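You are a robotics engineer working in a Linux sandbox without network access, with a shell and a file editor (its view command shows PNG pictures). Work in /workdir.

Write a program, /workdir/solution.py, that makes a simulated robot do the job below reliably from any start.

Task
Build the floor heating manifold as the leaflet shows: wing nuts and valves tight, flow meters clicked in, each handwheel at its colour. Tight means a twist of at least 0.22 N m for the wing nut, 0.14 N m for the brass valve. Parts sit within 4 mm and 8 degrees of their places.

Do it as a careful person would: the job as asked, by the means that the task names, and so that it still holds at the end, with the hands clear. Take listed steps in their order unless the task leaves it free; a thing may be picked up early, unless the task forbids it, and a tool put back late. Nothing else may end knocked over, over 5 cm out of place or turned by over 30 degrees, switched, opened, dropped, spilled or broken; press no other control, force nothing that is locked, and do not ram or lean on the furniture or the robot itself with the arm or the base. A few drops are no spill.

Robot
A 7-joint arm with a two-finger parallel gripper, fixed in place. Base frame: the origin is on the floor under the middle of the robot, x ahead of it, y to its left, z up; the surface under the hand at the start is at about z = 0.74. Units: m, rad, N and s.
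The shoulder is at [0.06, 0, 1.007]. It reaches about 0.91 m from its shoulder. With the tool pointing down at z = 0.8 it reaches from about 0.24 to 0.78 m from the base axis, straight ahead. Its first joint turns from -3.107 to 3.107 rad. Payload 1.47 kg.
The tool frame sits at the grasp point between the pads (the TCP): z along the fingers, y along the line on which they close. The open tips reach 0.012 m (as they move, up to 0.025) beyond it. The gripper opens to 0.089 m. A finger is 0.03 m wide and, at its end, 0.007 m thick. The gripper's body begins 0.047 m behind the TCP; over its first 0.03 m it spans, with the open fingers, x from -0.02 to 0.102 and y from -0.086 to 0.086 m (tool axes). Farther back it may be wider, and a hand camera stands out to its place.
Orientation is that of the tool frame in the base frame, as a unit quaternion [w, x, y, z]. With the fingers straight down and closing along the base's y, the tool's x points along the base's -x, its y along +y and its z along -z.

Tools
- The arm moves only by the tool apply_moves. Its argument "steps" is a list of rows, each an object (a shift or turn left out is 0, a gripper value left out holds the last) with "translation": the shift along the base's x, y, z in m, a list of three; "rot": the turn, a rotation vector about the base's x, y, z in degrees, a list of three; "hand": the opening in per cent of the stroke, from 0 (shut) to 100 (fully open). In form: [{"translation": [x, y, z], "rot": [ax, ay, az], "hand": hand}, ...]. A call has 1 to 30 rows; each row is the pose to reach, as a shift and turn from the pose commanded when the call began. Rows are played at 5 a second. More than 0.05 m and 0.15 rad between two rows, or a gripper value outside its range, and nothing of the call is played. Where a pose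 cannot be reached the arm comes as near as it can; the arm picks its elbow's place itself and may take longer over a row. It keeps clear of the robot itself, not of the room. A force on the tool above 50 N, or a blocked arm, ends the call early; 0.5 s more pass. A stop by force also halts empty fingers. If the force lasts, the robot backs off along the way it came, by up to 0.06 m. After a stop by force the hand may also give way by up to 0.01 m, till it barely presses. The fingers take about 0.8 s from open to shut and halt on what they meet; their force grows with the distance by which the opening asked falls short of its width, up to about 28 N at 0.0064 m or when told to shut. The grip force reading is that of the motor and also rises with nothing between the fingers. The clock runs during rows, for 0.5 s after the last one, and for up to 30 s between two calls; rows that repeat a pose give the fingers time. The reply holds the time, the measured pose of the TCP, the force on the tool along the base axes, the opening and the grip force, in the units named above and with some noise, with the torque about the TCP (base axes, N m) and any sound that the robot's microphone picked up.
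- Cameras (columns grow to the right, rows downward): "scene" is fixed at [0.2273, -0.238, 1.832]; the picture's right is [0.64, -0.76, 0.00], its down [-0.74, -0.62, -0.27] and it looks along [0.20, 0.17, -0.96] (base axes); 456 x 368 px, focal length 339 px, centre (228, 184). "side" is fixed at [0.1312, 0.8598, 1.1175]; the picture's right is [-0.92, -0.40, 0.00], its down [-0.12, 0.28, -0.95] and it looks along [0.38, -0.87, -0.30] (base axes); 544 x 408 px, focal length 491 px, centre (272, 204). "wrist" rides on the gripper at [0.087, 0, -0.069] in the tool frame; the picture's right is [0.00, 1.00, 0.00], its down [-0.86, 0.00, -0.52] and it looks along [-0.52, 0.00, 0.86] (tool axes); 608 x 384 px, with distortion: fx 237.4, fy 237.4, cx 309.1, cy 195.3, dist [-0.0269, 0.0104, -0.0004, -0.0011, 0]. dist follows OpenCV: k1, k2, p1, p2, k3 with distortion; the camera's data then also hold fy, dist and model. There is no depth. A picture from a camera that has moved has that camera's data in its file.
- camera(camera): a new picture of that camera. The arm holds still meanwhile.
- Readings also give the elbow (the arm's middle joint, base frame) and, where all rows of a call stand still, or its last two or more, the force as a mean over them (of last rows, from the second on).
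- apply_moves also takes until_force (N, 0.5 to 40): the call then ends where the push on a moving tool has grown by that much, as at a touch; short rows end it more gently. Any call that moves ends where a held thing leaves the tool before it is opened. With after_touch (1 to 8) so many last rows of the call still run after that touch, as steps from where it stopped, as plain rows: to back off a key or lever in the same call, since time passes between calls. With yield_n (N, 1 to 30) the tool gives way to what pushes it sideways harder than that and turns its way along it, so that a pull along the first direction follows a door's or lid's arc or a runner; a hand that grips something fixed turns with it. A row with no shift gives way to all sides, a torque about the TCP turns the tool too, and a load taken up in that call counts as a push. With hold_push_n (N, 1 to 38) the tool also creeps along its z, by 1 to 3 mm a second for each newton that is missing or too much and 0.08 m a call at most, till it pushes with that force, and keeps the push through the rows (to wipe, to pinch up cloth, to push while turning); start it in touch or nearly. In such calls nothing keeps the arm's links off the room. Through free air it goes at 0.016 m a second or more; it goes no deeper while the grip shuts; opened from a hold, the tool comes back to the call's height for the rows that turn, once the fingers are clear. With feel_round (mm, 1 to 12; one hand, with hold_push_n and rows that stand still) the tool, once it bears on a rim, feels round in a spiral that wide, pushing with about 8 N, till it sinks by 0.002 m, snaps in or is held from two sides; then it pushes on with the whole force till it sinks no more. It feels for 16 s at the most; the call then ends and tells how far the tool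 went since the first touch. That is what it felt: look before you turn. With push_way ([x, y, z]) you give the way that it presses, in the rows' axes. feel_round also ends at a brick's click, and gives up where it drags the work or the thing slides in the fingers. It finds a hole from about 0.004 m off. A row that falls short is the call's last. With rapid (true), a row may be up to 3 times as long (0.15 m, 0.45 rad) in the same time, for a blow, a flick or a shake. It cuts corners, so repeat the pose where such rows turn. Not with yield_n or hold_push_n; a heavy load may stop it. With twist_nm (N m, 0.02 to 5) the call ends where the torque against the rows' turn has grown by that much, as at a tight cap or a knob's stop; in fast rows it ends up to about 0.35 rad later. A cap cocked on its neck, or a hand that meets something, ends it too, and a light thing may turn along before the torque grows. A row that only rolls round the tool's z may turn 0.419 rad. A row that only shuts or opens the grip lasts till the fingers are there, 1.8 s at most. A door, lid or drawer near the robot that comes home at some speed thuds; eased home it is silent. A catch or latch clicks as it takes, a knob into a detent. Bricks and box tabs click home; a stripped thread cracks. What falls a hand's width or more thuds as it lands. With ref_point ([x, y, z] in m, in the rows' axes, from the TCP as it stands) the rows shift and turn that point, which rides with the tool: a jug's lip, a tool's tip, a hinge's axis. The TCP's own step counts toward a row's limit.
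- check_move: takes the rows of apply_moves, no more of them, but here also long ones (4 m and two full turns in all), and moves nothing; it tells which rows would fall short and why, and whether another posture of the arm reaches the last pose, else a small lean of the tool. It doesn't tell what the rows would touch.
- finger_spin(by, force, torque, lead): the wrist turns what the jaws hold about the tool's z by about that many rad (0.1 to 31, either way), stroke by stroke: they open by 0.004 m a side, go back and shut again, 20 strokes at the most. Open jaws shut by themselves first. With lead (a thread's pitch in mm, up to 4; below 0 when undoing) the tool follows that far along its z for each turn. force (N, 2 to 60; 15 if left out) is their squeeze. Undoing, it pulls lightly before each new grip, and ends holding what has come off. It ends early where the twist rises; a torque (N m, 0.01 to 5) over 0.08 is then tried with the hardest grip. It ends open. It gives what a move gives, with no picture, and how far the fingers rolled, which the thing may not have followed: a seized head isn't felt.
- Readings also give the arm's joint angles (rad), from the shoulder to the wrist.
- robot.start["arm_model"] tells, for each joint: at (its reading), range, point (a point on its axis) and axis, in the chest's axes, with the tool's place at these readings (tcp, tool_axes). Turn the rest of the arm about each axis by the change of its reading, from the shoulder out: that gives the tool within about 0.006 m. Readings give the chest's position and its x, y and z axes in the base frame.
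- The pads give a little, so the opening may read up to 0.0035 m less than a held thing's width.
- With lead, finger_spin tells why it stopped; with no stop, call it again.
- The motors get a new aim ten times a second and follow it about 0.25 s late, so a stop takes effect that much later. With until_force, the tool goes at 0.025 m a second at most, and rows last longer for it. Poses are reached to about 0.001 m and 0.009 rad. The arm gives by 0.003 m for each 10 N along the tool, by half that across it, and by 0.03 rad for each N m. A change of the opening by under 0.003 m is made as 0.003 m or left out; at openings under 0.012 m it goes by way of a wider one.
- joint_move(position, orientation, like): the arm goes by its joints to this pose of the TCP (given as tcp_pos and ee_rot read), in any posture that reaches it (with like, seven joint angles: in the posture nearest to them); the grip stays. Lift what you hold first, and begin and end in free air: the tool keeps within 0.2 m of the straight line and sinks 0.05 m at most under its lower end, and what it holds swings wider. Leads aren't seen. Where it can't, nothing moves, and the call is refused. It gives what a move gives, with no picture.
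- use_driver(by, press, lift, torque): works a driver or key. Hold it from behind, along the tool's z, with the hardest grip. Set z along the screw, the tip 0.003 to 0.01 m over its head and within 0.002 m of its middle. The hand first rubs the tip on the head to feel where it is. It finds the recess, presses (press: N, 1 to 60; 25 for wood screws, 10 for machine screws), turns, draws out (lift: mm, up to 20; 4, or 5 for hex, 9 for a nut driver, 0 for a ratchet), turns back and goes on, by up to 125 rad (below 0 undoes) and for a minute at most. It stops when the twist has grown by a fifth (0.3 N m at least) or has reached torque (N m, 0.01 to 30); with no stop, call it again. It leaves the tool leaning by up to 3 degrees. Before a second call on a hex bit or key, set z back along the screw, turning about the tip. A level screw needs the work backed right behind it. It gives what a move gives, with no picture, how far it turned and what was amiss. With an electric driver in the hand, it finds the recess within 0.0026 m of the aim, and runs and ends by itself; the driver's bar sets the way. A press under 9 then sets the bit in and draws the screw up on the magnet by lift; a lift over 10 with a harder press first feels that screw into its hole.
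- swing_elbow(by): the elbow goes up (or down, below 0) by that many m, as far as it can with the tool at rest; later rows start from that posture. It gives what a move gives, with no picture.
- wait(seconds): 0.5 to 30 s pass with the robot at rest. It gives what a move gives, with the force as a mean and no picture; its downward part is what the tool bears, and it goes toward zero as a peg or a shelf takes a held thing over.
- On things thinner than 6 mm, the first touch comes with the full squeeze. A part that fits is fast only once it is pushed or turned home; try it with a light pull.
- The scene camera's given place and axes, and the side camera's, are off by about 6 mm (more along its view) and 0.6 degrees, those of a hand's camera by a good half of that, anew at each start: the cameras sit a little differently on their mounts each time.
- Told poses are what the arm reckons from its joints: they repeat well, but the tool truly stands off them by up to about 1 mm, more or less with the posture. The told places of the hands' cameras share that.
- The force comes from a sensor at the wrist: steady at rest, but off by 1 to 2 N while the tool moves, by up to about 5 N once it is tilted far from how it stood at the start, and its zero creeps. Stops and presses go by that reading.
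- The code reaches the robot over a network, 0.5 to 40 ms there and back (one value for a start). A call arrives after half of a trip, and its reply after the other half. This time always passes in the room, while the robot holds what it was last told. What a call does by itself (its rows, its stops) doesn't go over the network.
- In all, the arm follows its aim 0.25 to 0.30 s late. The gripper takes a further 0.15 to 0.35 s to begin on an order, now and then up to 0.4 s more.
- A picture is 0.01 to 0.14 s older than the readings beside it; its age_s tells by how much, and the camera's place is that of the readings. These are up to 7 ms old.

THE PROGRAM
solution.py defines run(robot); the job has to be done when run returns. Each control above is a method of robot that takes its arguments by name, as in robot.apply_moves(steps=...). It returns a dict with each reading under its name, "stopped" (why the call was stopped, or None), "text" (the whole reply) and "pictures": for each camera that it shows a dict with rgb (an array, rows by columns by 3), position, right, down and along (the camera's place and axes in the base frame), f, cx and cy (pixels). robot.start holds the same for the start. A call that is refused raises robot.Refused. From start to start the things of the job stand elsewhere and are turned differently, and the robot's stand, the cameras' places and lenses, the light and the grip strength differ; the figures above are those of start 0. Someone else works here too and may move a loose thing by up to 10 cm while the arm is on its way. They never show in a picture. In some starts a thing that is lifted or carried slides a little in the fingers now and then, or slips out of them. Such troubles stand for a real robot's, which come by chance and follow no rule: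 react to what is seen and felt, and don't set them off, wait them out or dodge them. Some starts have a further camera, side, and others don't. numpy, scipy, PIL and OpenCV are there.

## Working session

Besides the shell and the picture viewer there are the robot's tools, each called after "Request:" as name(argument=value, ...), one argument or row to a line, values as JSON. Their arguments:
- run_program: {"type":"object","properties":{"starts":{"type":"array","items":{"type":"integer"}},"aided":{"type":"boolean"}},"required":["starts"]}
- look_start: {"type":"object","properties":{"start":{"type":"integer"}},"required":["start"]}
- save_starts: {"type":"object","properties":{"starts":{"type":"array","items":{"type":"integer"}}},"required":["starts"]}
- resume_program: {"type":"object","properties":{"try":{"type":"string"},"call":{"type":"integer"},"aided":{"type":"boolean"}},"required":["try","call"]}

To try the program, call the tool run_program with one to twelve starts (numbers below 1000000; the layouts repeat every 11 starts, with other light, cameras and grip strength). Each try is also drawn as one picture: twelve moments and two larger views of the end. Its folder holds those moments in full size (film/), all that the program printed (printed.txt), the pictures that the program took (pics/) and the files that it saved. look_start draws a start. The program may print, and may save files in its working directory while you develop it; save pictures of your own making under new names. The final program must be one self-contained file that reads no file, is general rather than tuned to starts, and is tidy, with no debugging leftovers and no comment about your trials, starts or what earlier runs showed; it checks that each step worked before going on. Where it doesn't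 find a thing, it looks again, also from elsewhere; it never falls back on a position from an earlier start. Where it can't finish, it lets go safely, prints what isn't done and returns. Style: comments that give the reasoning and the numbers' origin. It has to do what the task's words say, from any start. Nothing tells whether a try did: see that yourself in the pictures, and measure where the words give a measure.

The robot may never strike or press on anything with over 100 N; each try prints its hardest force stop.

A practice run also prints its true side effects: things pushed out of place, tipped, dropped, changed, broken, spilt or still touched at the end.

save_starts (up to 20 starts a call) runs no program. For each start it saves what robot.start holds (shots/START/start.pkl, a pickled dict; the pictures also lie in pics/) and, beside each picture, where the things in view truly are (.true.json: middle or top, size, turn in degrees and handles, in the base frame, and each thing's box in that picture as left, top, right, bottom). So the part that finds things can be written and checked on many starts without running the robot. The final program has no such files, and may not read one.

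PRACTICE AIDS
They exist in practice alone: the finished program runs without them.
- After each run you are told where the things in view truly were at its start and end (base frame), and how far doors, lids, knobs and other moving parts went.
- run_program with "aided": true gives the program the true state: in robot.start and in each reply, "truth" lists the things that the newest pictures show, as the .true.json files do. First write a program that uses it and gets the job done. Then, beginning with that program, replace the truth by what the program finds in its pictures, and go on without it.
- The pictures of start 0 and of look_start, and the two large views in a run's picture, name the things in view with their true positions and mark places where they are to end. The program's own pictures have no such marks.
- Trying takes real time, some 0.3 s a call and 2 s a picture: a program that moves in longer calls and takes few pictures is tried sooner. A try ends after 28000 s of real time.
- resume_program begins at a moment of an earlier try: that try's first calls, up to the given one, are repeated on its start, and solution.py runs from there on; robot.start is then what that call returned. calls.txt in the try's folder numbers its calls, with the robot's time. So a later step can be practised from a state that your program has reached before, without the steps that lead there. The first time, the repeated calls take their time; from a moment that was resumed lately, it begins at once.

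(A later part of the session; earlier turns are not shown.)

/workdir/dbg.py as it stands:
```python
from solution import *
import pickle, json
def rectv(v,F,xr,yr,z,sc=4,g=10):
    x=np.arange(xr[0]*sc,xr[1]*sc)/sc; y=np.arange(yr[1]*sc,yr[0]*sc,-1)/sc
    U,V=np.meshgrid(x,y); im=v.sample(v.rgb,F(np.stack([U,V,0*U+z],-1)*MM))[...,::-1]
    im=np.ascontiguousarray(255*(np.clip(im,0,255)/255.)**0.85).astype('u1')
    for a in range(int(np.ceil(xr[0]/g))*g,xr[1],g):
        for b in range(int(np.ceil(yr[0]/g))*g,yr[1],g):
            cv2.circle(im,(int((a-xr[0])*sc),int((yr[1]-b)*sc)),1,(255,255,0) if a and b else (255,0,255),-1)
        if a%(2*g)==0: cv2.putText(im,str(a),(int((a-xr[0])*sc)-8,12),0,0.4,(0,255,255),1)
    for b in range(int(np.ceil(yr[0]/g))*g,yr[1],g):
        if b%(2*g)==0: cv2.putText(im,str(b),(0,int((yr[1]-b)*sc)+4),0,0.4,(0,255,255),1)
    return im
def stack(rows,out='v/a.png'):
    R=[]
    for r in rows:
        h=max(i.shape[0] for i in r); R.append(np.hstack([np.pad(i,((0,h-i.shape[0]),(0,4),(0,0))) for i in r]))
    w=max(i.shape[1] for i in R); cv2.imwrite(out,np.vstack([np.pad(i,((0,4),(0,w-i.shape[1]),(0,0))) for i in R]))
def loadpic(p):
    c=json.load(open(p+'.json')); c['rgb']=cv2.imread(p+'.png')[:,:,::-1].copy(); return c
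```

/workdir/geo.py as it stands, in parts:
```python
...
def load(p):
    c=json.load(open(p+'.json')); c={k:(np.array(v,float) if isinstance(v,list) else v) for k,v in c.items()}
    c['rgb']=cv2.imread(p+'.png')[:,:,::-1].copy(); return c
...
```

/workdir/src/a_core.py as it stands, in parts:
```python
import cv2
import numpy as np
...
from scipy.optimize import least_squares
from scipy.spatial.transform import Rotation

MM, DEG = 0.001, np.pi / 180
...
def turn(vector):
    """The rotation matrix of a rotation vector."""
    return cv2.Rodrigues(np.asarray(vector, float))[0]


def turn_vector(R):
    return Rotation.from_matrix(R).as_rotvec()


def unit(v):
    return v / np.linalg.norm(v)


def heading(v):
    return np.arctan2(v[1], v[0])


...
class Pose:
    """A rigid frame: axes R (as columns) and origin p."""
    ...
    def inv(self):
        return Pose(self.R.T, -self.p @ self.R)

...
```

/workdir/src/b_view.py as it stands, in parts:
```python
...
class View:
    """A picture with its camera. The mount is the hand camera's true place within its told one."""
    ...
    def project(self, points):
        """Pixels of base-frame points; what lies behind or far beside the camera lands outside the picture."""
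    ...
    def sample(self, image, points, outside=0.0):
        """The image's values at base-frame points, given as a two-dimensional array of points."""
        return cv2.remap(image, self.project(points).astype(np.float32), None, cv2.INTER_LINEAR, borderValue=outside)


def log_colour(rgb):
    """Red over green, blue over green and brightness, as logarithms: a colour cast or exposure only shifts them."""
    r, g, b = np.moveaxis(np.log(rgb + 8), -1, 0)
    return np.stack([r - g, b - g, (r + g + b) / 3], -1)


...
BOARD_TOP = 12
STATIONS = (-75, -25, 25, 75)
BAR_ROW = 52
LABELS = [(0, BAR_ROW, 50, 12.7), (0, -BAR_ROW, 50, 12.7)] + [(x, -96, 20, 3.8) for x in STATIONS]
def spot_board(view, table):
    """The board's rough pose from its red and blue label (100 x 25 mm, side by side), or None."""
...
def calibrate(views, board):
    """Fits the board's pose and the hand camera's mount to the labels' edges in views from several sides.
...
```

Request:
run_program(
  starts=[22,23,25,26,27,28,29,30,31,32],
)

```text
start 22: the program ran to its end; ended at 42 s after 35 calls; force stops 0; side effects: none; picture: runs/012_start22/film.png
truly, at the start (base frame, m): blue return bar middle [0.506, 0.29, 0.762], turned 3.0 degrees; red supply bar middle [0.475, 0.394, 0.762], turned -7.0 degrees; clamp strap middle [0.284, 0.1, 0.747], turned -15.0 degrees; clamp strap middle [0.265, -0.299, 0.747], turned -165.0 degrees; yellow handwheel middle [0.432, -0.374, 0.751], turned -159.0 degrees; green handwheel middle [0.344, -0.171, 0.751], turned -70.0 degrees; orange handwheel middle [0.364, -0.453, 0.751], turned -133.0 degrees; purple handwheel middle [0.418, -0.239, 0.751], turned 17.0 degrees; wing nut middle [0.331, -0.078, 0.748], turned -165.0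 degrees; wing nut middle [0.347, -0.299, 0.748], turned -7.0 degrees; brass valve middle [0.462, -0.194, 0.751], turned 147.0 degrees; flow meter middle [0.641, -0.147, 0.752], turned -41.0 degrees; brass valve middle [0.5, -0.257, 0.768], turned -90.0 degrees; flow meter middle [0.56, -0.257, 0.777], turned -90.0 degrees; brass valve middle [0.5, -0.311, 0.768], turned -90.0 degrees; flow meter middle [0.74, -0.225, 0.752], turned -7.0 degrees
truly, at the end (base frame, m): blue return bar middle [0.506, 0.29, 0.762], turned 3.0 degrees; red supply bar middle [0.475, 0.394, 0.762], turned -7.0 degrees; clamp strap middle [0.284, 0.1, 0.747], turned -15.0 degrees; clamp strap middle [0.265, -0.299, 0.747], turned -165.0 degrees; yellow handwheel middle [0.432, -0.374, 0.751], turned -159.0 degrees; green handwheel middle [0.344, -0.171, 0.751], turned -70.0 degrees; orange handwheel middle [0.364, -0.453, 0.751], turned -133.0 degrees; purple handwheel middle [0.418, -0.239, 0.751], turned 17.0 degrees; wing nut middle [0.331, -0.078, 0.748], turned -165.0 degrees; wing nut middle [0.347, -0.299, 0.748], turned -7.0 degrees; brass valve middle [0.462, -0.194, 0.751], turned 147.0 degrees; flow meter middle [0.641, -0.147, 0.752], turned -41.0 degrees; brass valve middle [0.5, -0.257, 0.768], turned -90.0 degrees; flow meter middle [0.56, -0.257, 0.777], turned -90.0 degrees; brass valve middle [0.5, -0.311, 0.768], turned -90.0 degrees; flow meter middle [0.74, -0.225, 0.752], turned -7.0 degrees
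[0.4749 0.0394 0.7399] -90.68 [ 1.7 -0.3 -2.4] [-0.63  0.19  0.8 ]
refused it found no way there; nothing moved

start 23: the program ran to its end; ended at 43 s after 38 calls; force stops 0; side effects: none; picture: runs/012_start23/film.png
truly, at the start (base frame, m): blue return bar middle [0.17, 0.593, 0.762], turned 51.0 degrees; red supply bar middle [0.031, 0.766, 0.762], turned -143.0 degrees; clamp strap middle [0.125, 0.365, 0.747], turned 82.0 degrees; clamp strap middle [0.287, 0.224, 0.747], turned 27.0 degrees; yellow handwheel middle [0.447, 0.09, 0.751], turned 125.0 degrees; green handwheel middle [0.374, 0.234, 0.751], turned -154.0 degrees; orange handwheel middle [0.556, 0.116, 0.751], turned 76.0 degrees; purple handwheel middle [0.409, 0.147, 0.751], turned -20.0 degrees; wing nut middle [0.357, 0.098, 0.748], turned -109.0 degrees; wing nut middle [0.398, 0.056, 0.748], turned 141.0 degrees; brass valve middle [0.42, 0.275, 0.751], turned 103.0 degrees; flow meter middle [0.499, 0.472, 0.752], turned 4.0 degrees; brass valve middle [0.532, 0.245, 0.768], turned -45.0 degrees; flow meter middle [0.663, 0.317, 0.752], turned -12.0 degrees; brass valve middle [0.571, 0.207, 0.768], turned -45.0 degrees; flow meter middle [0.613, 0.25, 0.777], turned -45.0 degrees
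truly, at the end (base frame, m): blue return bar middle [0.17, 0.593, 0.762], turned 51.0 degrees; red supply bar middle [0.031, 0.766, 0.762], turned -143.0 degrees; clamp strap middle [0.125, 0.365, 0.747], turned 82.0 degrees; clamp strap middle [0.287, 0.224, 0.747], turned 27.0 degrees; yellow handwheel middle [0.447, 0.09, 0.751], turned 125.0 degrees; green handwheel middle [0.374, 0.234, 0.751], turned -154.0 degrees; orange handwheel middle [0.556, 0.116, 0.751], turned 76.0 degrees; purple handwheel middle [0.409, 0.147, 0.751], turned -20.0 degrees; wing nut middle [0.357, 0.098, 0.748], turned -109.0 degrees; brass valve middle [0.42, 0.275, 0.751], turned 103.0 degrees; flow meter middle [0.499, 0.472, 0.752], turned 4.0 degrees; brass valve middle [0.532, 0.245, 0.768], turned -45.0 degrees; flow meter middle [0.663, 0.317, 0.752], turned -12.0 degrees; brass valve middle [0.571, 0.207, 0.768], turned -45.0 degrees; flow meter middle [0.613, 0.25, 0.777], turned -45.0 degrees; brass valve middle [0.614, 0.118, 0.751], turned 40.0 degrees
[0.3067 0.4337 0.7405] -45.22 [-1.6 -0.8 -3.1] [-0.13 -0.07  0.5 ]

start 25: the program ran to its end; ended at 41 s after 36 calls; force stops 0; side effects: none; picture: runs/012_start25/film.png
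truly, at the start (base frame, m): blue return bar middle [0.176, 0.527, 0.762], turned 35.0 degrees; red supply bar middle [0.157, 0.682, 0.762], turned 42.0 degrees; clamp strap middle [0.191, 0.331, 0.747], turned 58.0 degrees; clamp strap middle [0.308, 0.187, 0.747], turned 75.0 degrees; yellow handwheel middle [0.618, 0.046, 0.751], turned -69.0 degrees; green handwheel middle [0.48, 0.132, 0.751], turned -33.0 degrees; orange handwheel middle [0.715, -0.011, 0.751], turned 133.0 degrees; purple handwheel middle [0.529, 0.054, 0.751], turned 16.0 degrees; wing nut middle [0.422, 0.086, 0.748], turned 147.0 degrees; wing nut middle [0.484, -0.003, 0.748], turned -179.0 degrees; brass valve middle [0.545, 0.171, 0.751], turned -142.0 degrees; flow meter middle [0.583, 0.283, 0.752], turned 162.0 degrees; brass valve middle [0.603, 0.175, 0.768], turned -45.0 degrees; flow meter middle [0.742, 0.275, 0.752], turned 150.0 degrees; brass valve middle [0.641, 0.136, 0.768], turned -45.0 degrees; flow meter middle [0.684, 0.179, 0.777], turned -45.0 degrees
truly, at the end (base frame, m): blue return bar middle [0.176, 0.527, 0.762], turned 35.0 degrees; red supply bar middle [0.157, 0.682, 0.762], turned 42.0 degrees; clamp strap middle [0.191, 0.331, 0.747], turned 58.0 degrees; clamp strap middle [0.308, 0.187, 0.747], turned 75.0 degrees; yellow handwheel middle [0.618, 0.046, 0.751], turned -69.0 degrees; green handwheel middle [0.48, 0.132, 0.751], turned -33.0 degrees; orange handwheel middle [0.715, -0.011, 0.751], turned 133.0 degrees; purple handwheel middle [0.529, 0.054, 0.751], turned 16.0 degrees; wing nut middle [0.422, 0.086, 0.748], turned 147.0 degrees; wing nut middle [0.484, -0.003, 0.748], turned -179.0 degrees; brass valve middle [0.545, 0.171,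 0.751], turned -142.0 degrees; flow meter middle [0.583, 0.283, 0.752], turned 162.0 degrees; brass valve middle [0.603, 0.175, 0.768], turned -45.0 degrees; flow meter middle [0.742, 0.275, 0.752], turned 150.0 degrees; brass valve middle [0.641, 0.136, 0.768], turned -45.0 degrees; flow meter middle [0.684, 0.179, 0.777], turned -45.0 degrees
[0.3789 0.3637 0.7408] -45.53 [1.1 0.3 5.4] [ 0.21 -0.42  0.51]

start 26: the program ran to its end; ended at 40 s after 36 calls; force stops 0; side effects: none; picture: runs/012_start26/film.png
truly, at the start (base frame, m): blue return bar middle [0.261, 0.505, 0.762], turned 38.0 degrees; red supply bar middle [0.185, 0.618, 0.762], turned -125.0 degrees; clamp strap middle [0.186, 0.295, 0.747], turned 53.0 degrees; clamp strap middle [0.321, 0.159, 0.747], turned -118.0 degrees; yellow handwheel middle [0.55, 0.024, 0.751], turned -50.0 degrees; green handwheel middle [0.493, 0.14, 0.751], turned 89.0 degrees; orange handwheel middle [0.58, -0.072, 0.751], turned 15.0 degrees; purple handwheel middle [0.532, 0.078, 0.751], turned -47.0 degrees; wing nut middle [0.485, 0.036, 0.748], turned 59.0 degrees; wing nut middle [0.529, -0.035, 0.748], turned 76.0 degrees; brass valve middle [0.573, 0.154, 0.751], turned 47.0 degrees; flow meter middle [0.619, 0.361, 0.752], turned 153.0 degrees; brass valve middle [0.636, 0.09, 0.751], turned -154.0 degrees; flow meter middle [0.681, 0.182, 0.777], turned -45.0 degrees; brass valve middle [0.664, 0.048, 0.751], turned 2.0 degrees; flow meter middle [0.719, 0.144, 0.777], turned -45.0 degrees
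truly, at the end (base frame, m): blue return bar middle [0.261, 0.505, 0.762], turned 38.0 degrees; red supply bar middle [0.185, 0.618, 0.762], turned -125.0 degrees; clamp strap middle [0.186, 0.295, 0.747], turned 53.0 degrees; clamp strap middle [0.321, 0.159, 0.747], turned -118.0 degrees; yellow handwheel middle [0.55, 0.024, 0.751], turned -50.0 degrees; green handwheel middle [0.493, 0.14, 0.751], turned 89.0 degrees; orange handwheel middle [0.58, -0.072, 0.751], turned 15.0 degrees; purple handwheel middle [0.532, 0.078, 0.751], turned -47.0 degrees; wing nut middle [0.485, 0.036, 0.748], turned 59.0 degrees; wing nut middle [0.529, -0.035, 0.748], turned 76.0 degrees; brass valve middle [0.573, 0.154, 0.751], turned 47.0 degrees; flow meter middle [0.619, 0.361, 0.752], turned 153.0 degrees; brass valve middle [0.636, 0.09, 0.751], turned -154.0 degrees; flow meter middle [0.681, 0.182, 0.777], turned -45.0 degrees; brass valve middle [0.664, 0.048, 0.751], turned 2.0 degrees; flow meter middle [0.719, 0.144, 0.777], turned -45.0 degrees
[0.4124 0.3289 0.7404] -45.06 [ 0.8 -2.9 -0.8] [-0.34  0.21  0.09]

start 27: the program ran to its end; ended at 44 s after 36 calls; force stops 0; side effects: none; picture: runs/012_start27/film.png
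truly, at the start (base frame, m): blue return bar middle [0.285, 0.652, 0.762], turned 44.0 degrees; red supply bar middle [0.275, 0.801, 0.762], turned -126.0 degrees; clamp strap middle [0.221, 0.485, 0.747], turned -42.0 degrees; clamp strap middle [0.436, 0.224, 0.747], turned 39.0 degrees; yellow handwheel middle [0.586, 0.118, 0.751], turned -39.0 degrees; green handwheel middle [0.572, 0.191, 0.751], turned 149.0 degrees; orange handwheel middle [0.66, -0.01, 0.751], turned 15.0 degrees; purple handwheel middle [0.627, 0.16, 0.751], turned -150.0 degrees; wing nut middle [0.538, 0.138, 0.748], turned 34.0 degrees; wing nut middle [0.536, 0.049, 0.748], turned 88.0 degrees; brass valve middle [0.606, 0.237, 0.751], turned 44.0 degrees; flow meter middle [0.667, 0.364, 0.752], turned -175.0 degrees; brass valve middle [0.674, 0.245, 0.768], turned -45.0 degrees; flow meter middle [0.716, 0.288, 0.777], turned -45.0 degrees; brass valve middle [0.698, 0.137, 0.751], turned 52.0 degrees; flow meter middle [0.754, 0.25, 0.777], turned -45.0 degrees
truly, at the end (base frame, m): blue return bar middle [0.285, 0.652, 0.762], turned 44.0 degrees; red supply bar middle [0.275, 0.801, 0.762], turned -126.0 degrees; clamp strap middle [0.221, 0.485, 0.747], turned -42.0 degrees; clamp strap middle [0.436, 0.224, 0.747], turned 39.0 degrees; yellow handwheel middle [0.586, 0.118, 0.751], turned -39.0 degrees; green handwheel middle [0.572, 0.191, 0.751], turned 149.0 degrees; orange handwheel middle [0.66, -0.01, 0.751], turned 15.0 degrees; purple handwheel middle [0.627, 0.16, 0.751], turned -150.0 degrees; wing nut middle [0.538, 0.138, 0.748], turned 34.0 degrees; wing nut middle [0.536, 0.049, 0.748], turned 88.0 degrees; brass valve middle [0.606, 0.237, 0.751],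 turned 44.0 degrees; flow meter middle [0.667, 0.364, 0.752], turned -175.0 degrees; brass valve middle [0.674, 0.245, 0.768], turned -45.0 degrees; flow meter middle [0.716, 0.288, 0.777], turned -45.0 degrees; brass valve middle [0.698, 0.137, 0.751], turned 52.0 degrees; flow meter middle [0.754, 0.25, 0.777], turned -45.0 degrees
[0.4492 0.4353 0.7398] -45.37 [5.4 0.7 1.5] [ 0.11 -0.11  0.21]

start 28: the program ran to its end; ended at 43 s after 36 calls; force stops 0; side effects: none; picture: runs/012_start28/film.png
truly, at the start (base frame, m): blue return bar middle [0.229, 0.619, 0.762], turned 44.0 degrees; red supply bar middle [0.083, 0.652, 0.762], turned 44.0 degrees; clamp strap middle [0.163, 0.371, 0.747], turned -157.0 degrees; clamp strap middle [0.338, 0.21, 0.747], turned -143.0 degrees; yellow handwheel middle [0.516, -0.012, 0.751], turned 92.0 degrees; green handwheel middle [0.438, 0.141, 0.751], turned -75.0 degrees; orange handwheel middle [0.558, 0.068, 0.751], turned -142.0 degrees; purple handwheel middle [0.532, 0.156, 0.751], turned -59.0 degrees; wing nut middle [0.333, 0.108, 0.748], turned -170.0 degrees; wing nut middle [0.464, 0.065, 0.748], turned 91.0 degrees; brass valve middle [0.497, 0.194, 0.751], turned 135.0 degrees; flow meter middle [0.555, 0.417, 0.752], turned -113.0 degrees; brass valve middle [0.603, 0.175, 0.768], turned -45.0 degrees; flow meter middle [0.646, 0.217, 0.777], turned -45.0 degrees; brass valve middle [0.602, 0.106, 0.751], turned 171.0 degrees; flow meter middle [0.646, 0.301, 0.752], turned -124.0 degrees
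truly, at the end (base frame, m): blue return bar middle [0.229, 0.619, 0.762], turned 44.0 degrees; red supply bar middle [0.083, 0.652, 0.762], turned 44.0 degrees; clamp strap middle [0.163, 0.371, 0.747], turned -157.0 degrees; clamp strap middle [0.338, 0.21, 0.747], turned -143.0 degrees; yellow handwheel middle [0.516, -0.012, 0.751], turned 92.0 degrees; green handwheel middle [0.438, 0.141, 0.751], turned -75.0 degrees; orange handwheel middle [0.558, 0.068, 0.751], turned -142.0 degrees; purple handwheel middle [0.532, 0.156, 0.751], turned -59.0 degrees; wing nut middle [0.333, 0.108, 0.748], turned -170.0 degrees; wing nut middle [0.464, 0.065, 0.748], turned 91.0 degrees; brass valve middle [0.497, 0.194, 0.751], turned 135.0 degrees; flow meter middle [0.555, 0.417, 0.752], turned -113.0 degrees; brass valve middle [0.603, 0.175, 0.768], turned -45.0 degrees; flow meter middle [0.646, 0.217, 0.777], turned -45.0 degrees; brass valve middle [0.602, 0.106, 0.751], turned 171.0 degrees; flow meter middle [0.646, 0.301, 0.752], turned -124.0 degrees
[0.3786 0.3632 0.7405] -44.4 [-2.5 -0.5  5.2] [ 0.08  0.13 -0.54]

start 29: the program ran to its end; ended at 41 s after 36 calls; force stops 0; side effects: none; picture: runs/012_start29/film.png
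truly, at the start (base frame, m): blue return bar middle [0.135, 0.572, 0.762], turned 45.0 degrees; red supply bar middle [0.056, 0.636, 0.762], turned -133.0 degrees; clamp strap middle [0.114, 0.342, 0.747], turned -144.0 degrees; clamp strap middle [0.328, 0.218, 0.747], turned -129.0 degrees; yellow handwheel middle [0.511, 0.065, 0.751], turned -164.0 degrees; green handwheel middle [0.441, 0.219, 0.751], turned -6.0 degrees; orange handwheel middle [0.564, -0.038, 0.751], turned -5.0 degrees; purple handwheel middle [0.425, 0.145, 0.751], turned 88.0 degrees; wing nut middle [0.413, 0.061, 0.748], turned -145.0 degrees; wing nut middle [0.517, 0.001, 0.748], turned -130.0 degrees; brass valve middle [0.474, 0.265, 0.752], turned -45.0 degrees; flow meter middle [0.614, 0.36, 0.752], turned -122.0 degrees; brass valve middle [0.568, 0.21, 0.768], turned -45.0 degrees; flow meter middle [0.7, 0.356, 0.752], turned -127.0 degrees; brass valve middle [0.606, 0.172, 0.768], turned -45.0 degrees; flow meter middle [0.693, 0.272, 0.752], turned -63.0 degrees
truly, at the end (base frame, m): blue return bar middle [0.135, 0.572, 0.762], turned 45.0 degrees; red supply bar middle [0.056, 0.636, 0.762], turned -133.0 degrees; clamp strap middle [0.114, 0.342, 0.747], turned -144.0 degrees; clamp strap middle [0.328, 0.218, 0.747], turned -129.0 degrees; yellow handwheel middle [0.511, 0.065, 0.751], turned -164.0 degrees; green handwheel middle [0.441, 0.219, 0.751], turned -6.0 degrees; orange handwheel middle [0.564, -0.038, 0.751], turned -5.0 degrees; purple handwheel middle [0.425, 0.145, 0.751], turned 88.0 degrees; wing nut middle [0.413, 0.061, 0.748], turned -145.0 degrees; wing nut middle [0.517, 0.001, 0.748], turned -130.0 degrees; brass valve middle [0.474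, 0.265, 0.752], turned -45.0 degrees; flow meter middle [0.614, 0.36, 0.752], turned -122.0 degrees; brass valve middle [0.568, 0.21, 0.768], turned -45.0 degrees; flow meter middle [0.7, 0.356, 0.752], turned -127.0 degrees; brass valve middle [0.606, 0.172, 0.768], turned -45.0 degrees; flow meter middle [0.693, 0.272, 0.752], turned -63.0 degrees
[0.3422 0.3992 0.7411] -45.0 [-0.8  2.3 -7. ] [-0.02  0.12  0.45]

start 30: the program ran to its end; ended at 42 s after 36 calls; force stops 0; side effects: none; picture: runs/012_start30/film.png
truly, at the start (base frame, m): blue return bar middle [0.167, 0.536, 0.762], turned 56.0 degrees; red supply bar middle [0.125, 0.723, 0.762], turned 54.0 degrees; clamp strap middle [0.182, 0.328, 0.747], turned -110.0 degrees; clamp strap middle [0.302, 0.2, 0.747], turned -121.0 degrees; yellow handwheel middle [0.607, 0.09, 0.751], turned 66.0 degrees; green handwheel middle [0.445, 0.169, 0.751], turned -51.0 degrees; orange handwheel middle [0.611, -0.011, 0.751], turned -11.0 degrees; purple handwheel middle [0.51, 0.083, 0.751], turned 18.0 degrees; wing nut middle [0.402, 0.134, 0.748], turned 109.0 degrees; wing nut middle [0.44, 0.041, 0.748], turned -90.0 degrees; brass valve middle [0.492, 0.223, 0.751], turned 144.0 degrees; flow meter middle [0.61, 0.312, 0.758], turned 35.0 degrees; brass valve middle [0.543, 0.165, 0.751], turned 23.0 degrees; flow meter middle [0.61, 0.252, 0.777], turned -45.0 degrees; brass valve middle [0.606, 0.172, 0.768], turned -45.0 degrees; flow meter middle [0.693, 0.286, 0.752], turned -96.0 degrees
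truly, at the end (base frame, m): blue return bar middle [0.167, 0.536, 0.762], turned 56.0 degrees; red supply bar middle [0.125, 0.723, 0.762], turned 54.0 degrees; clamp strap middle [0.182, 0.328, 0.747], turned -110.0 degrees; clamp strap middle [0.302, 0.2, 0.747], turned -121.0 degrees; yellow handwheel middle [0.607, 0.09, 0.751], turned 66.0 degrees; green handwheel middle [0.445, 0.169, 0.751], turned -51.0 degrees; orange handwheel middle [0.611, -0.011, 0.751], turned -11.0 degrees; purple handwheel middle [0.51, 0.083, 0.751], turned 18.0 degrees; wing nut middle [0.402, 0.134, 0.748], turned 109.0 degrees; wing nut middle [0.44, 0.041, 0.748], turned -90.0 degrees; brass valve middle [0.492, 0.223, 0.751], turned 144.0 degrees; flow meter middle [0.61, 0.312, 0.758], turned 35.0 degrees; brass valve middle [0.543, 0.165, 0.751], turned 23.0 degrees; flow meter middle [0.61, 0.252, 0.777], turned -45.0 degrees; brass valve middle [0.606, 0.172, 0.768], turned -45.0 degrees; flow meter middle [0.693, 0.286, 0.752], turned -96.0 degrees
[0.3422 0.3998 0.74  ] -45.03 [-2.7  1.1 -2.8] [-0.28  0.2  -0.24]

start 31: the program ran to its end; ended at 43 s after 36 calls; force stops 0; side effects: none; picture: runs/012_start31/film.png
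truly, at the start (base frame, m): blue return bar middle [0.097, 0.666, 0.762], turned 41.0 degrees; red supply bar middle [0.058, 0.809, 0.762], turned -119.0 degrees; clamp strap middle [0.124, 0.441, 0.747], turned 52.0 degrees; clamp strap middle [0.268, 0.3, 0.747], turned 37.0 degrees; yellow handwheel middle [0.48, 0.179, 0.751], turned -67.0 degrees; green handwheel middle [0.403, 0.322, 0.751], turned -157.0 degrees; orange handwheel middle [0.575, 0.162, 0.751], turned 102.0 degrees; purple handwheel middle [0.385, 0.258, 0.751], turned -54.0 degrees; wing nut middle [0.348, 0.204, 0.748], turned -11.0 degrees; wing nut middle [0.403, 0.175, 0.748], turned -151.0 degrees; brass valve middle [0.467, 0.31, 0.751], turned -31.0 degrees; flow meter middle [0.496, 0.551, 0.752], turned 175.0 degrees; brass valve middle [0.532, 0.316, 0.768], turned -45.0 degrees; flow meter middle [0.632, 0.421, 0.752], turned -150.0 degrees; brass valve middle [0.513, 0.264, 0.751], turned 45.0 degrees; flow meter middle [0.613, 0.32, 0.777], turned -45.0 degrees
truly, at the end (base frame, m): blue return bar middle [0.097, 0.666, 0.762], turned 41.0 degrees; red supply bar middle [0.058, 0.809, 0.762], turned -119.0 degrees; clamp strap middle [0.124, 0.441, 0.747], turned 52.0 degrees; clamp strap middle [0.268, 0.3, 0.747], turned 37.0 degrees; yellow handwheel middle [0.48, 0.179, 0.751], turned -67.0 degrees; green handwheel middle [0.403, 0.322, 0.751], turned -157.0 degrees; orange handwheel middle [0.575, 0.162, 0.751], turned 102.0 degrees; purple handwheel middle [0.385, 0.258, 0.751], turned -54.0 degrees; wing nut middle [0.348, 0.204, 0.748], turned -11.0 degrees; wing nut middle [0.403, 0.175, 0.748], turned -151.0 degrees; brass valve middle [0.467, 0.31, 0.751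], turned -31.0 degrees; flow meter middle [0.496, 0.551, 0.752], turned 175.0 degrees; brass valve middle [0.532, 0.316, 0.768], turned -45.0 degrees; flow meter middle [0.632, 0.421, 0.752], turned -150.0 degrees; brass valve middle [0.513, 0.264, 0.751], turned 45.0 degrees; flow meter middle [0.613, 0.32, 0.777], turned -45.0 degrees
[0.3081 0.5059 0.7404] -45.13 [-0.5  0.8 -6.5] [-0.37  0.02 -0.56]

start 32: the program ran to its end; ended at 41 s after 36 calls; force stops 0; side effects: none; picture: runs/012_start32/film.png
truly, at the start (base frame, m): blue return bar middle [0.17, 0.548, 0.762], turned -143.0 degrees; red supply bar middle [0.061, 0.702, 0.762], turned 22.0 degrees; clamp strap middle [0.169, 0.343, 0.747], turned -153.0 degrees; clamp strap middle [0.303, 0.174, 0.747], turned 15.0 degrees; yellow handwheel middle [0.498, 0.046, 0.751], turned -119.0 degrees; green handwheel middle [0.434, 0.221, 0.751], turned -141.0 degrees; orange handwheel middle [0.591, -0.045, 0.751], turned -119.0 degrees; purple handwheel middle [0.516, 0.158, 0.751], turned -35.0 degrees; wing nut middle [0.474, 0.109, 0.748], turned -38.0 degrees; wing nut middle [0.406, 0.081, 0.748], turned -27.0 degrees; brass valve middle [0.525, 0.245, 0.768], turned -43.0 degrees; flow meter middle [0.561, 0.403, 0.752], turned -88.0 degrees; brass valve middle [0.564, 0.208, 0.768], turned -43.0 degrees; flow meter middle [0.655, 0.265, 0.752], turned 7.0 degrees; brass valve middle [0.603, 0.171, 0.768], turned -43.0 degrees; flow meter middle [0.762, 0.253, 0.752], turned 109.0 degrees
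truly, at the end (base frame, m): blue return bar middle [0.17, 0.548, 0.762], turned -143.0 degrees; red supply bar middle [0.061, 0.702, 0.762], turned 22.0 degrees; clamp strap middle [0.169, 0.343, 0.747], turned -153.0 degrees; clamp strap middle [0.303, 0.174, 0.747], turned 15.0 degrees; yellow handwheel middle [0.498, 0.046, 0.751], turned -119.0 degrees; green handwheel middle [0.434, 0.221, 0.751], turned -141.0 degrees; orange handwheel middle [0.591, -0.045, 0.751], turned -119.0 degrees; purple handwheel middle [0.516, 0.158, 0.751], turned -35.0 degrees; wing nut middle [0.474, 0.109, 0.748], turned -38.0 degrees; wing nut middle [0.406, 0.081, 0.748], turned -27.0 degrees; brass valve middle [0.525, 0.245, 0.768], turned -43.0 degrees; flow meter middle [0.561, 0.403, 0.752], turned -88.0 degrees; brass valve middle [0.564, 0.208, 0.768], turned -43.0 degrees; flow meter middle [0.655, 0.265, 0.752], turned 7.0 degrees; brass valve middle [0.603, 0.171, 0.768], turned -43.0 degrees; flow meter middle [0.762, 0.253, 0.752], turned 109.0 degrees
[0.3431 0.3999 0.7405] -45.11 [-5.5 -1.1  5. ] [-0.25  0.01 -0.23]
```

```bash
cd /workdir; cat >> dbg.py <<'E'
import glob
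RUNS=sorted(glob.glob('runs/012_start*'))+['runs/011_start13']
def loadrun(r):
    d=pickle.load(open(r+'/log.pkl','rb')); s=int(r.split('start')[1])%11
    log=[(x[0],x[1]['pictures']['wrist']) for x in d['log'] if x[0]!='find']
    return log,s
def truth(s):
    T=[]
    for f in glob.glob(f'shots/{s}/pics/*.true.json'):
        for t in json.load(open(f))['things']:
            if not any(np.allclose(t['centre'],u['centre']) for u in T): T.append(t)
    return T
E
cat > t4.py <<'E'
from dbg import *
cal={}
rows=[]
for r in RUNS:
    log,s=loadrun(r); vs=[View(p,Pose()) for t,p in log]
    b=spot_board(vs[0],.74); use=[v for (t,p),v in zip(log,vs) if t=='cal']+[v for (t,p),v in zip(log,vs) if t=='survey'][1::3]
    b,m=calibrate(use,b); cal[r]=(b.R,b.p,m.R,m.p)
    print(s,b.p.round(4),round(heading(b.R[:,0])/DEG,2),(m.p/MM).round(1),(turn_vector(m.R)/DEG).round(2))
    g=np.stack(np.meshgrid(np.linspace(-100,100,21),np.linspace(-25,25,5),[12]),-1)[:,:,0]*MM
    tb=np.stack(np.meshgrid(np.linspace(-100,100,21),np.linspace(105,125,5),[0]),-1)[:,:,0]*MM
    for v in use[:2]+use[5:]:
        v.camera=v.told@m
        print('     wood',np.median(log_colour(v.sample(v.rgb,b(g))).reshape(-1,3),0).round(2),'table',np.median(log_colour(v.sample(v.rgb,b(tb))).reshape(-1,3),0).round(2)) if s in(0,4,7) else 0
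pickle.dump(cal,open('cal.pkl','wb'))
stack([[loadrun(r)[0][-5][1]['rgb'][...,::-1] for r in RUNS[i:i+3]] for i in range(0,11,3)])
E
python3 t4.py
```

```text
0 [0.4749 0.0396 0.7397] -89.93 [ 1.8  0.1 -2.3] [-0.5   0.19  0.05]
     wood [ 0.09 -0.26  5.18] table [ 0.14 -0.22  4.86]
     wood [ 0.08 -0.25  5.28] table [ 0.14 -0.22  4.76]
     wood [ 0.09 -0.26  5.2 ] table [ 0.15 -0.24  4.54]
     wood [ 0.08 -0.24  5.28] table [ 0.14 -0.23  4.87]
1 [0.3067 0.4338 0.7406] -45.03 [-1.5 -0.9 -3.1] [-0.16 -0.08  0.3 ]
3 [0.3788 0.3639 0.7409] -45.01 [0.3 0.6 5.3] [ 0.27 -0.23  0.03]
4 [0.4124 0.3289 0.7404] -45.02 [ 1.1 -3.  -0.9] [-0.37  0.15  0.04]
     wood [ 0.17 -0.36  4.95] table [ 0.22 -0.3   4.72]
     wood [ 0.14 -0.31  5.12] table [ 0.23 -0.29  4.67]
     wood [ 0.15 -0.34  5.05] table [ 0.25 -0.32  4.5 ]
     wood [ 0.13 -0.3   5.13] table [ 0.23 -0.3   4.75]
     wood [ 0.13 -0.29  5.18] table [ 0.19 -0.25  4.92]
5 [0.4492 0.4354 0.7402] -45.07 [5.1 1.4 1.2] [ 0.24 -0.03 -0.07]
6 [0.3787 0.3631 0.7407] -44.92 [-2.5  0.3  4.9] [ 0.25  0.11 -0.04]
7 [0.3422 0.3992 0.7411] -44.84 [-1.1  2.3 -7. ] [-0.    0.2   0.31]
     wood [ 0.11 -0.28  5.2 ] table [ 0.16 -0.25  5.  ]
     wood [ 0.09 -0.22  5.26] table [ 0.18 -0.27  4.81]
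     wood [ 0.1  -0.24  5.2 ] table [ 0.19 -0.28  4.59]
     wood [ 0.09 -0.21  5.2 ] table [ 0.16 -0.26  4.86]
     wood [ 0.09 -0.2   5.2 ] table [ 0.13 -0.2   5.08]
8 [0.3422 0.3998 0.7401] -45.0 [-3.2  1.5 -2.9] [-0.2   0.3  -0.25]
9 [0.308  0.5059 0.7406] -45.03 [-0.8  1.3 -6.7] [-0.29  0.09 -0.64]
10 [0.3431 0.3999 0.7409] -45.11 [-6.  -0.2  4.7] [-0.08  0.12 -0.21]
2 [0.3772 0.4355 0.7402] -45.03 [-1.  -1.2 -1.4] [-0.03  0.35 -0.11]
```

View /workdir/v/a.png

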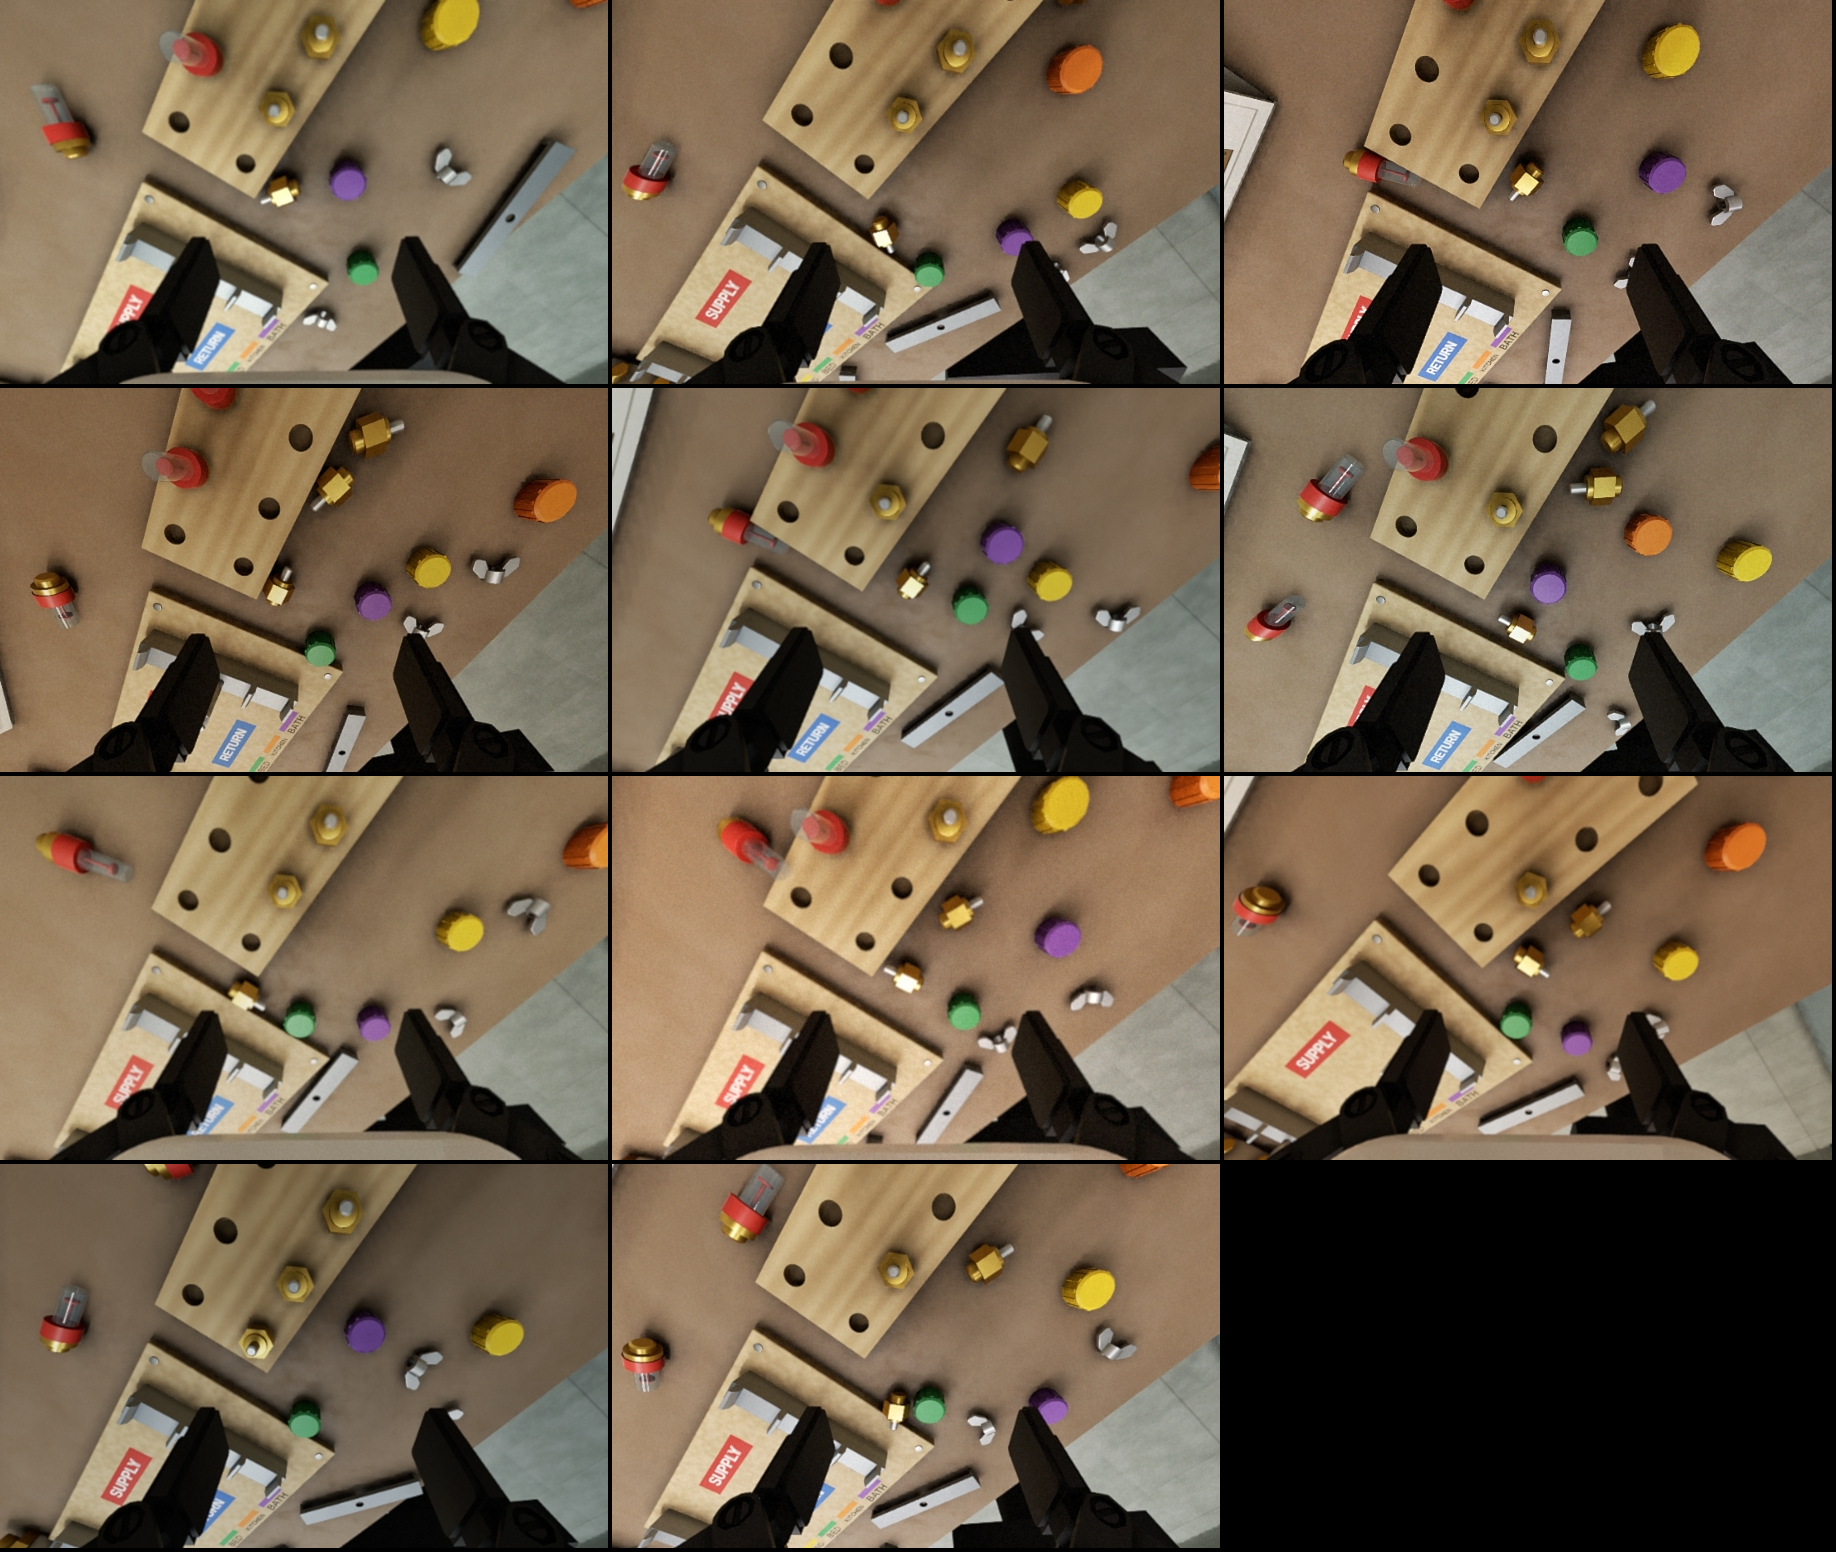

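```bash
cd /workdir; sed -i 's/^from scipy.spatial.transform import Rotation/from scipy.spatial import ConvexHull\nfrom scipy.spatial.transform import Rotation/; s/^import cv2/from functools import lru_cache\n\nimport cv2/' src/a_core.py
cat > src/c_shapes.py <<'E'


# ---------------------------------------------------------------- shapes (mm)

TABLE, WOOD, STEEL, GLASS, PAPER, BRASS, RED, BLUE, YELLOW, GREEN, ORANGE, PURPLE = range(12)
WHEEL_COLOURS = {"yellow": YELLOW, "green": GREEN, "orange": ORANGE, "purple": PURPLE}


def box(x, y, z):
    return np.array([(a, b, c) for a in x for b in y for c in z], float)


def rod(diameter, ends, axis=2, at=(0, 0), sides=20):
    """The corners of a round or six-sided piece along one of the axes."""
    angles = np.arange(sides) * 2 * np.pi / sides
    ring = np.c_[np.cos(angles), np.sin(angles)] * diameter / 2 + at
    return np.array([np.insert(point, axis, end) for point in ring for end in ends])


class Shape:
    """Convex pieces, each of one material, with points on their faces and edges for pictures and clearances."""

    def __init__(self, pieces, spacing):
        self.spacing = spacing * MM
        hulls = [ConvexHull(corners * MM) for corners, _ in pieces]
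        planes = [np.unique(hull.equations.round(6) + 0.0, axis=0) for hull in hulls]
        self.planes, self.first = np.vstack(planes), np.cumsum([0] + [len(p) for p in planes[:-1]])
        self.corners = np.vstack([hull.points for hull in hulls])
        self.middle = (self.corners.min(0) + self.corners.max(0)) / 2
        self.radius = np.linalg.norm(self.corners - self.middle, axis=1).max()
        self.hulls, self.materials = hulls, [material for _, material in pieces]

    @cached_property
    def faces(self):
        """Evenly spread points of the outer surface: points, normals, materials."""
        rows = []
        for hull, material in zip(self.hulls, self.materials):
            a, b, c = hull.points[hull.simplices].transpose(1, 0, 2)
            area = np.cumsum(np.linalg.norm(np.cross(b - a, c - a), axis=1)) / 2 / self.spacing ** 2
            n = np.arange(int(area[-1])) + 0.5
            i, along = np.searchsorted(area, n), np.sqrt(n * 0.7548777 % 1)[:, None]
            across = (n * 0.5698403 % 1)[:, None]  # steps of the plastic number leave no clumps or gaps
            points = a[i] + along * (b[i] - a[i] + across * (c[i] - b[i]))
            rows.append(np.c_[points, hull.equations[i, :3], np.full(len(n), material)])
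        rows = np.vstack(rows)
        rows = rows[self.distance(rows[:, :3] + 0.3 * MM * rows[:, 3:6]) > 0]
        return rows[:, :3], rows[:, 3:6], rows[:, 6].astype(int)

    @cached_property
    def edges(self):
        """Points on the pieces' edges: points, tangents, both faces' normals, lengths, materials."""
        rows = []
        for hull, material in zip(self.hulls, self.materials):
            for i, k in np.ndindex(hull.neighbors.shape):
                one, other = hull.equations[[i, hull.neighbors[i, k]], :3]
                if i < hull.neighbors[i, k] and one @ other < 0.9999:
                    a, b = hull.points[np.delete(hull.simplices[i], k)]
                    length = np.linalg.norm(b - a)
                    n = int(np.ceil(length / self.spacing))
                    rows += [np.r_[a + (b - a) * (j + 0.5) / n, unit(b - a), one, other, length / n, material]
                             for j in range(n)]
        rows = np.array(rows)
        return rows[:, :3], rows[:, 3:6], rows[:, 6:9], rows[:, 9:12], rows[:, 12], rows[:, 13].astype(int)

    @cached_property
    def skin(self):
        return np.vstack([self.faces[0], self.edges[0]])

    def distance(self, points):
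        """How far each point lies outside, below 0 inside; near corners it errs on the safe side."""
        return np.maximum.reduceat(points @ self.planes[:, :3].T + self.planes[:, 3], self.first, 1).min(1)

    def hides(self, eye, points):
        """Whether the shape lies between the eye and each point."""
        rays = points - eye
        slope = (rays @ self.planes[:, :3].T).astype(np.float32)
        t = -(self.planes @ np.r_[eye, 1]).astype(np.float32) / np.where(slope == 0, 1e-12, slope)
        enter = np.maximum.reduceat(np.where(slope < 0, t, 0), self.first, 1)
        leave = np.minimum.reduceat(np.where(slope < 0, 9, t), self.first, 1)
        return (enter < np.minimum(leave - 1e-4, 1 - 0.4 * MM / np.linalg.norm(rays, axis=1)[:, None])).any(1)


def bar_shape(band):
    """Origin in the tube's middle; the inlet is at -x and the outlets point to -y, as when it is built in."""
    cuts = (-138, -108, -95, 95, 108, 138)
    pieces = [(box(cuts[i:i + 2], (-17, 17), (-17, 17)), band if i % 2 else STEEL) for i in range(5)]
    pieces += [(rod(45, ends, 0, sides=6), BRASS) for ends in ((-152, -138), (138, 152))]
    pieces += [(rod(24, (-168, -152), 0), BRASS)]
    pieces += [(rod(24, (17, 25.5), 2, (x, 0)), STEEL) for x in STATIONS]
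    pieces += [(rod(14, (-33, -17), 1, (x, 0), 12), BRASS) for x in STATIONS]
    return Shape(pieces, 4)


def board_shape():
    pieces = [(box((-175, 175), (-115, 95), (0, BOARD_TOP)), WOOD)]
    for x in STUDS:
        pieces += [(box((x - 11, x + 11), (-79, 79), (BOARD_TOP, 34)), STEEL), (rod(8, (34, STUD_TOP), 2, (x, 0)), STEEL)]
        pieces += [(box((x - 11, x + 11), (y - 3, y + 3), (34, 44)), STEEL) for y in (-75, -29, 29, 75)]
    return Shape(pieces, 6)


def nut_shape():
    wing = ((7, 3), (12, 3), (21, 12), (20.5, 19), (18, 21), (11, 19.5), (7, 11))
    wings = [np.array([(side * x, y, z) for x, z in wing for y in (-1.5, 1.5)]) for side in (-1, 1)]
    return Shape([(corners, STEEL) for corners in [rod(16, (0, 11))] + wings], 1.6)


def leaflet_shape():
    """Origin in the middle of its lower edge; it leans back by 28 degrees."""
    return Shape([(box((-210, 210), (0, 3), (0, 320)) @ turn(-X * 28 * DEG).T, PAPER)], 10)


# The round parts have their origin in the middle of their foot, and z up along their axis.
SHAPES = {
    "meter": Shape([(rod(15, (0, 7)), BRASS), (rod(22, (7, 14)), BRASS), (rod(25, (14, 27)), RED),
                    (rod(15.5, (27, 57)), GLASS)], 2),
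    "valve": Shape([(rod(15, (0, 7)), BRASS), (rod(27, (7, 22), sides=6), BRASS), (rod(17, (22, 26)), BRASS),
                    (rod(7.5, (26, 38), sides=12), STEEL)], 1.6),
    "nut": nut_shape(),
    "strap": Shape([(box((-11, 11), (-74, 74), (0, 5)), STEEL)]
                   + [(box((-11, 11), ends, (-9, 0)), STEEL) for ends in ((-74, -71), (71, 74))], 3),
    "red bar": bar_shape(RED),
    "blue bar": bar_shape(BLUE),
    "rack": Shape([(box((-105, 105), (-52, 52), (0, 16)), WOOD)], 5),
    "board": board_shape(),
    "leaflet": leaflet_shape(),
    **{f"{name} wheel": Shape([(rod(30, (0, 22)), colour)], 2) for name, colour in WHEEL_COLOURS.items()},
}


def fingertip(opening):
    """How far the tips reach beyond the TCP: the fingers swing on 55 mm links, so 12 mm when open and 25 mm shut."""
    return -0.030 + np.sqrt(0.055 ** 2 - (opening / 2 - 0.009) ** 2)


@lru_cache(maxsize=None)
def hand_shape(opening_mm):
    """The hand in the tool's frame, a little larger than it is, except for the fingers' ends."""
    tip, half = fingertip(opening_mm * MM) / MM, opening_mm / 2
    outlines = ([(0, 0), (7, 0), (0, 36), (12, 36)], [(0, 36), (12, 30), (33, 54), (33, 72), (4, 72)])
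    pieces = [np.array([(x, side * (half + out), tip - behind) for out, behind in outline for x in (-15, 15)])
              for outline in outlines for side in (-1, 1)]
    pieces += [box((-20, 20), (-half - 36, half + 36), (-100, -47)), box((-56, 45), (-62, 62), (-230, -82)),
               box((40, 104), (-26, 26), (-110, -47))]
    return Shape([(corners, TABLE) for corners in pieces], 10)


class Thing:
    """Something on the table: its kind, its pose, and whether it is still to be built in."""

    def __init__(self, kind, pose, loose=True):
        self.kind, self.shape, self.pose, self.loose = kind, SHAPES[kind], pose, loose

    @property
    def middle(self):
        return self.pose(self.shape.middle)
E
sed -i 's/from functools import lru_cache/from functools import cached_property, lru_cache/' src/a_core.py
sed -i 's/^BAR_ROW = 52/BAR_ROW = 52\nSTUDS, STUD_TOP = (-125, 125), 82/' src/b_view.py
cat > mk.sh <<'E'
#!/bin/bash
cd /workdir; cat src/[a-z]_*.py "$@" > solution.py
E
chmod +x mk.sh; ./mk.sh
cat >> dbg.py <<'E'
CAL=pickle.load(open('cal.pkl','rb'))
def runviews(r):
    log,s=loadrun(r); c=CAL[r]; m=Pose(c[2],c[3]); b=Pose(c[0],c[1])
    vs=[View(p,m) for t,p in log]
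    for v,(t,p) in zip(vs,log):
        v.tag=t; v.opening=0.089
        v.tool=v.told@Pose(np.array([[0, 1, 0], [-0.856, 0, -0.517], [-0.517, 0, 0.856]]).T, [0.087, 0, -0.069]).inv()
    return vs,b,s
def draw(v,things,sc=2,col=(0,255,0),im=None):
    if im is None: im=cv2.resize(v.rgb[...,::-1].astype('u1'),None,fx=sc,fy=sc,interpolation=cv2.INTER_CUBIC)
    for t in things:
        P,T,a,b,L,M=t.shape.edges; eye=t.pose.inv()(v.camera.p); r=eye-P; fa,fb=(a*r).sum(1)>0,(b*r).sum(1)>0
        k=(fa!=fb)|(fa&fb&((a*b).sum(1)<.6)); P=P[k]; P=P[~t.shape.hides(eye,P)]
        for p in v.project(t.pose(P)):
            x,y=((p+.5)*sc).astype(int)
            if 0<=x<im.shape[1]-1 and 0<=y<im.shape[0]-1: im[y:y+1+(sc>4),x:x+1+(sc>4)]=col
    return im
E
cat > t5.py <<'E'
from dbg import *
import time
t=time.time()
for k,s in SHAPES.items(): print(k,len(s.planes),len(s.faces[0]),len(s.edges[0]))
print(time.time()-t)
vs,b,s=runviews(RUNS[0])
for t in truth(0): print(t['name'],t['centre'],t['yaw'],t['tilt'])
class H: pass
h=H(); h.shape=hand_shape(89); ims=[]
for v in vs[1],vs[2]:
    h.pose=v.tool; ims.append(draw(v,[Thing('board',b),h],3)[:,200:1600])
stack([[i] for i in ims])
E
python3 t5.py
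```

```text
meter 88 1057 920
valve 66 1165 632
nut 40 718 392
strap 18 1012 344
red bar 212 3170 1668
blue bar 212 3170 1668
rack 6 2149 268
board 110 5070 1288
leaflet 6 2732 302
yellow wheel 22 863 340
green wheel 22 863 340
orange wheel 22 863 340
purple wheel 22 863 340
0.18133878707885742
blue return bar [0.506, 0.29, 0.762] 3.0 0
red supply bar [0.475, 0.394, 0.762] -7.0 0
clamp strap [0.284, 0.1, 0.747] -15.0 0
clamp strap [0.265, -0.299, 0.747] -165.0 0
yellow handwheel [0.432, -0.374, 0.751] -159.0 0
green handwheel [0.344, -0.171, 0.751] -70.0 0
orange handwheel [0.364, -0.453, 0.751] -133.0 0
purple handwheel [0.418, -0.239, 0.751] 17.0 0
wing nut [0.331, -0.078, 0.748] -165.0 90
wing nut [0.347, -0.299, 0.748] -7.0 90
brass valve [0.462, -0.194, 0.751] 147.0 90
flow meter [0.641, -0.147, 0.752] -41.0 99
brass valve [0.5, -0.257, 0.768] -90.0 0
flow meter [0.56, -0.257, 0.777] -90.0 0
brass valve [0.5, -0.311, 0.768] -90.0 0
flow meter [0.74, -0.225, 0.752] -7.0 99
```

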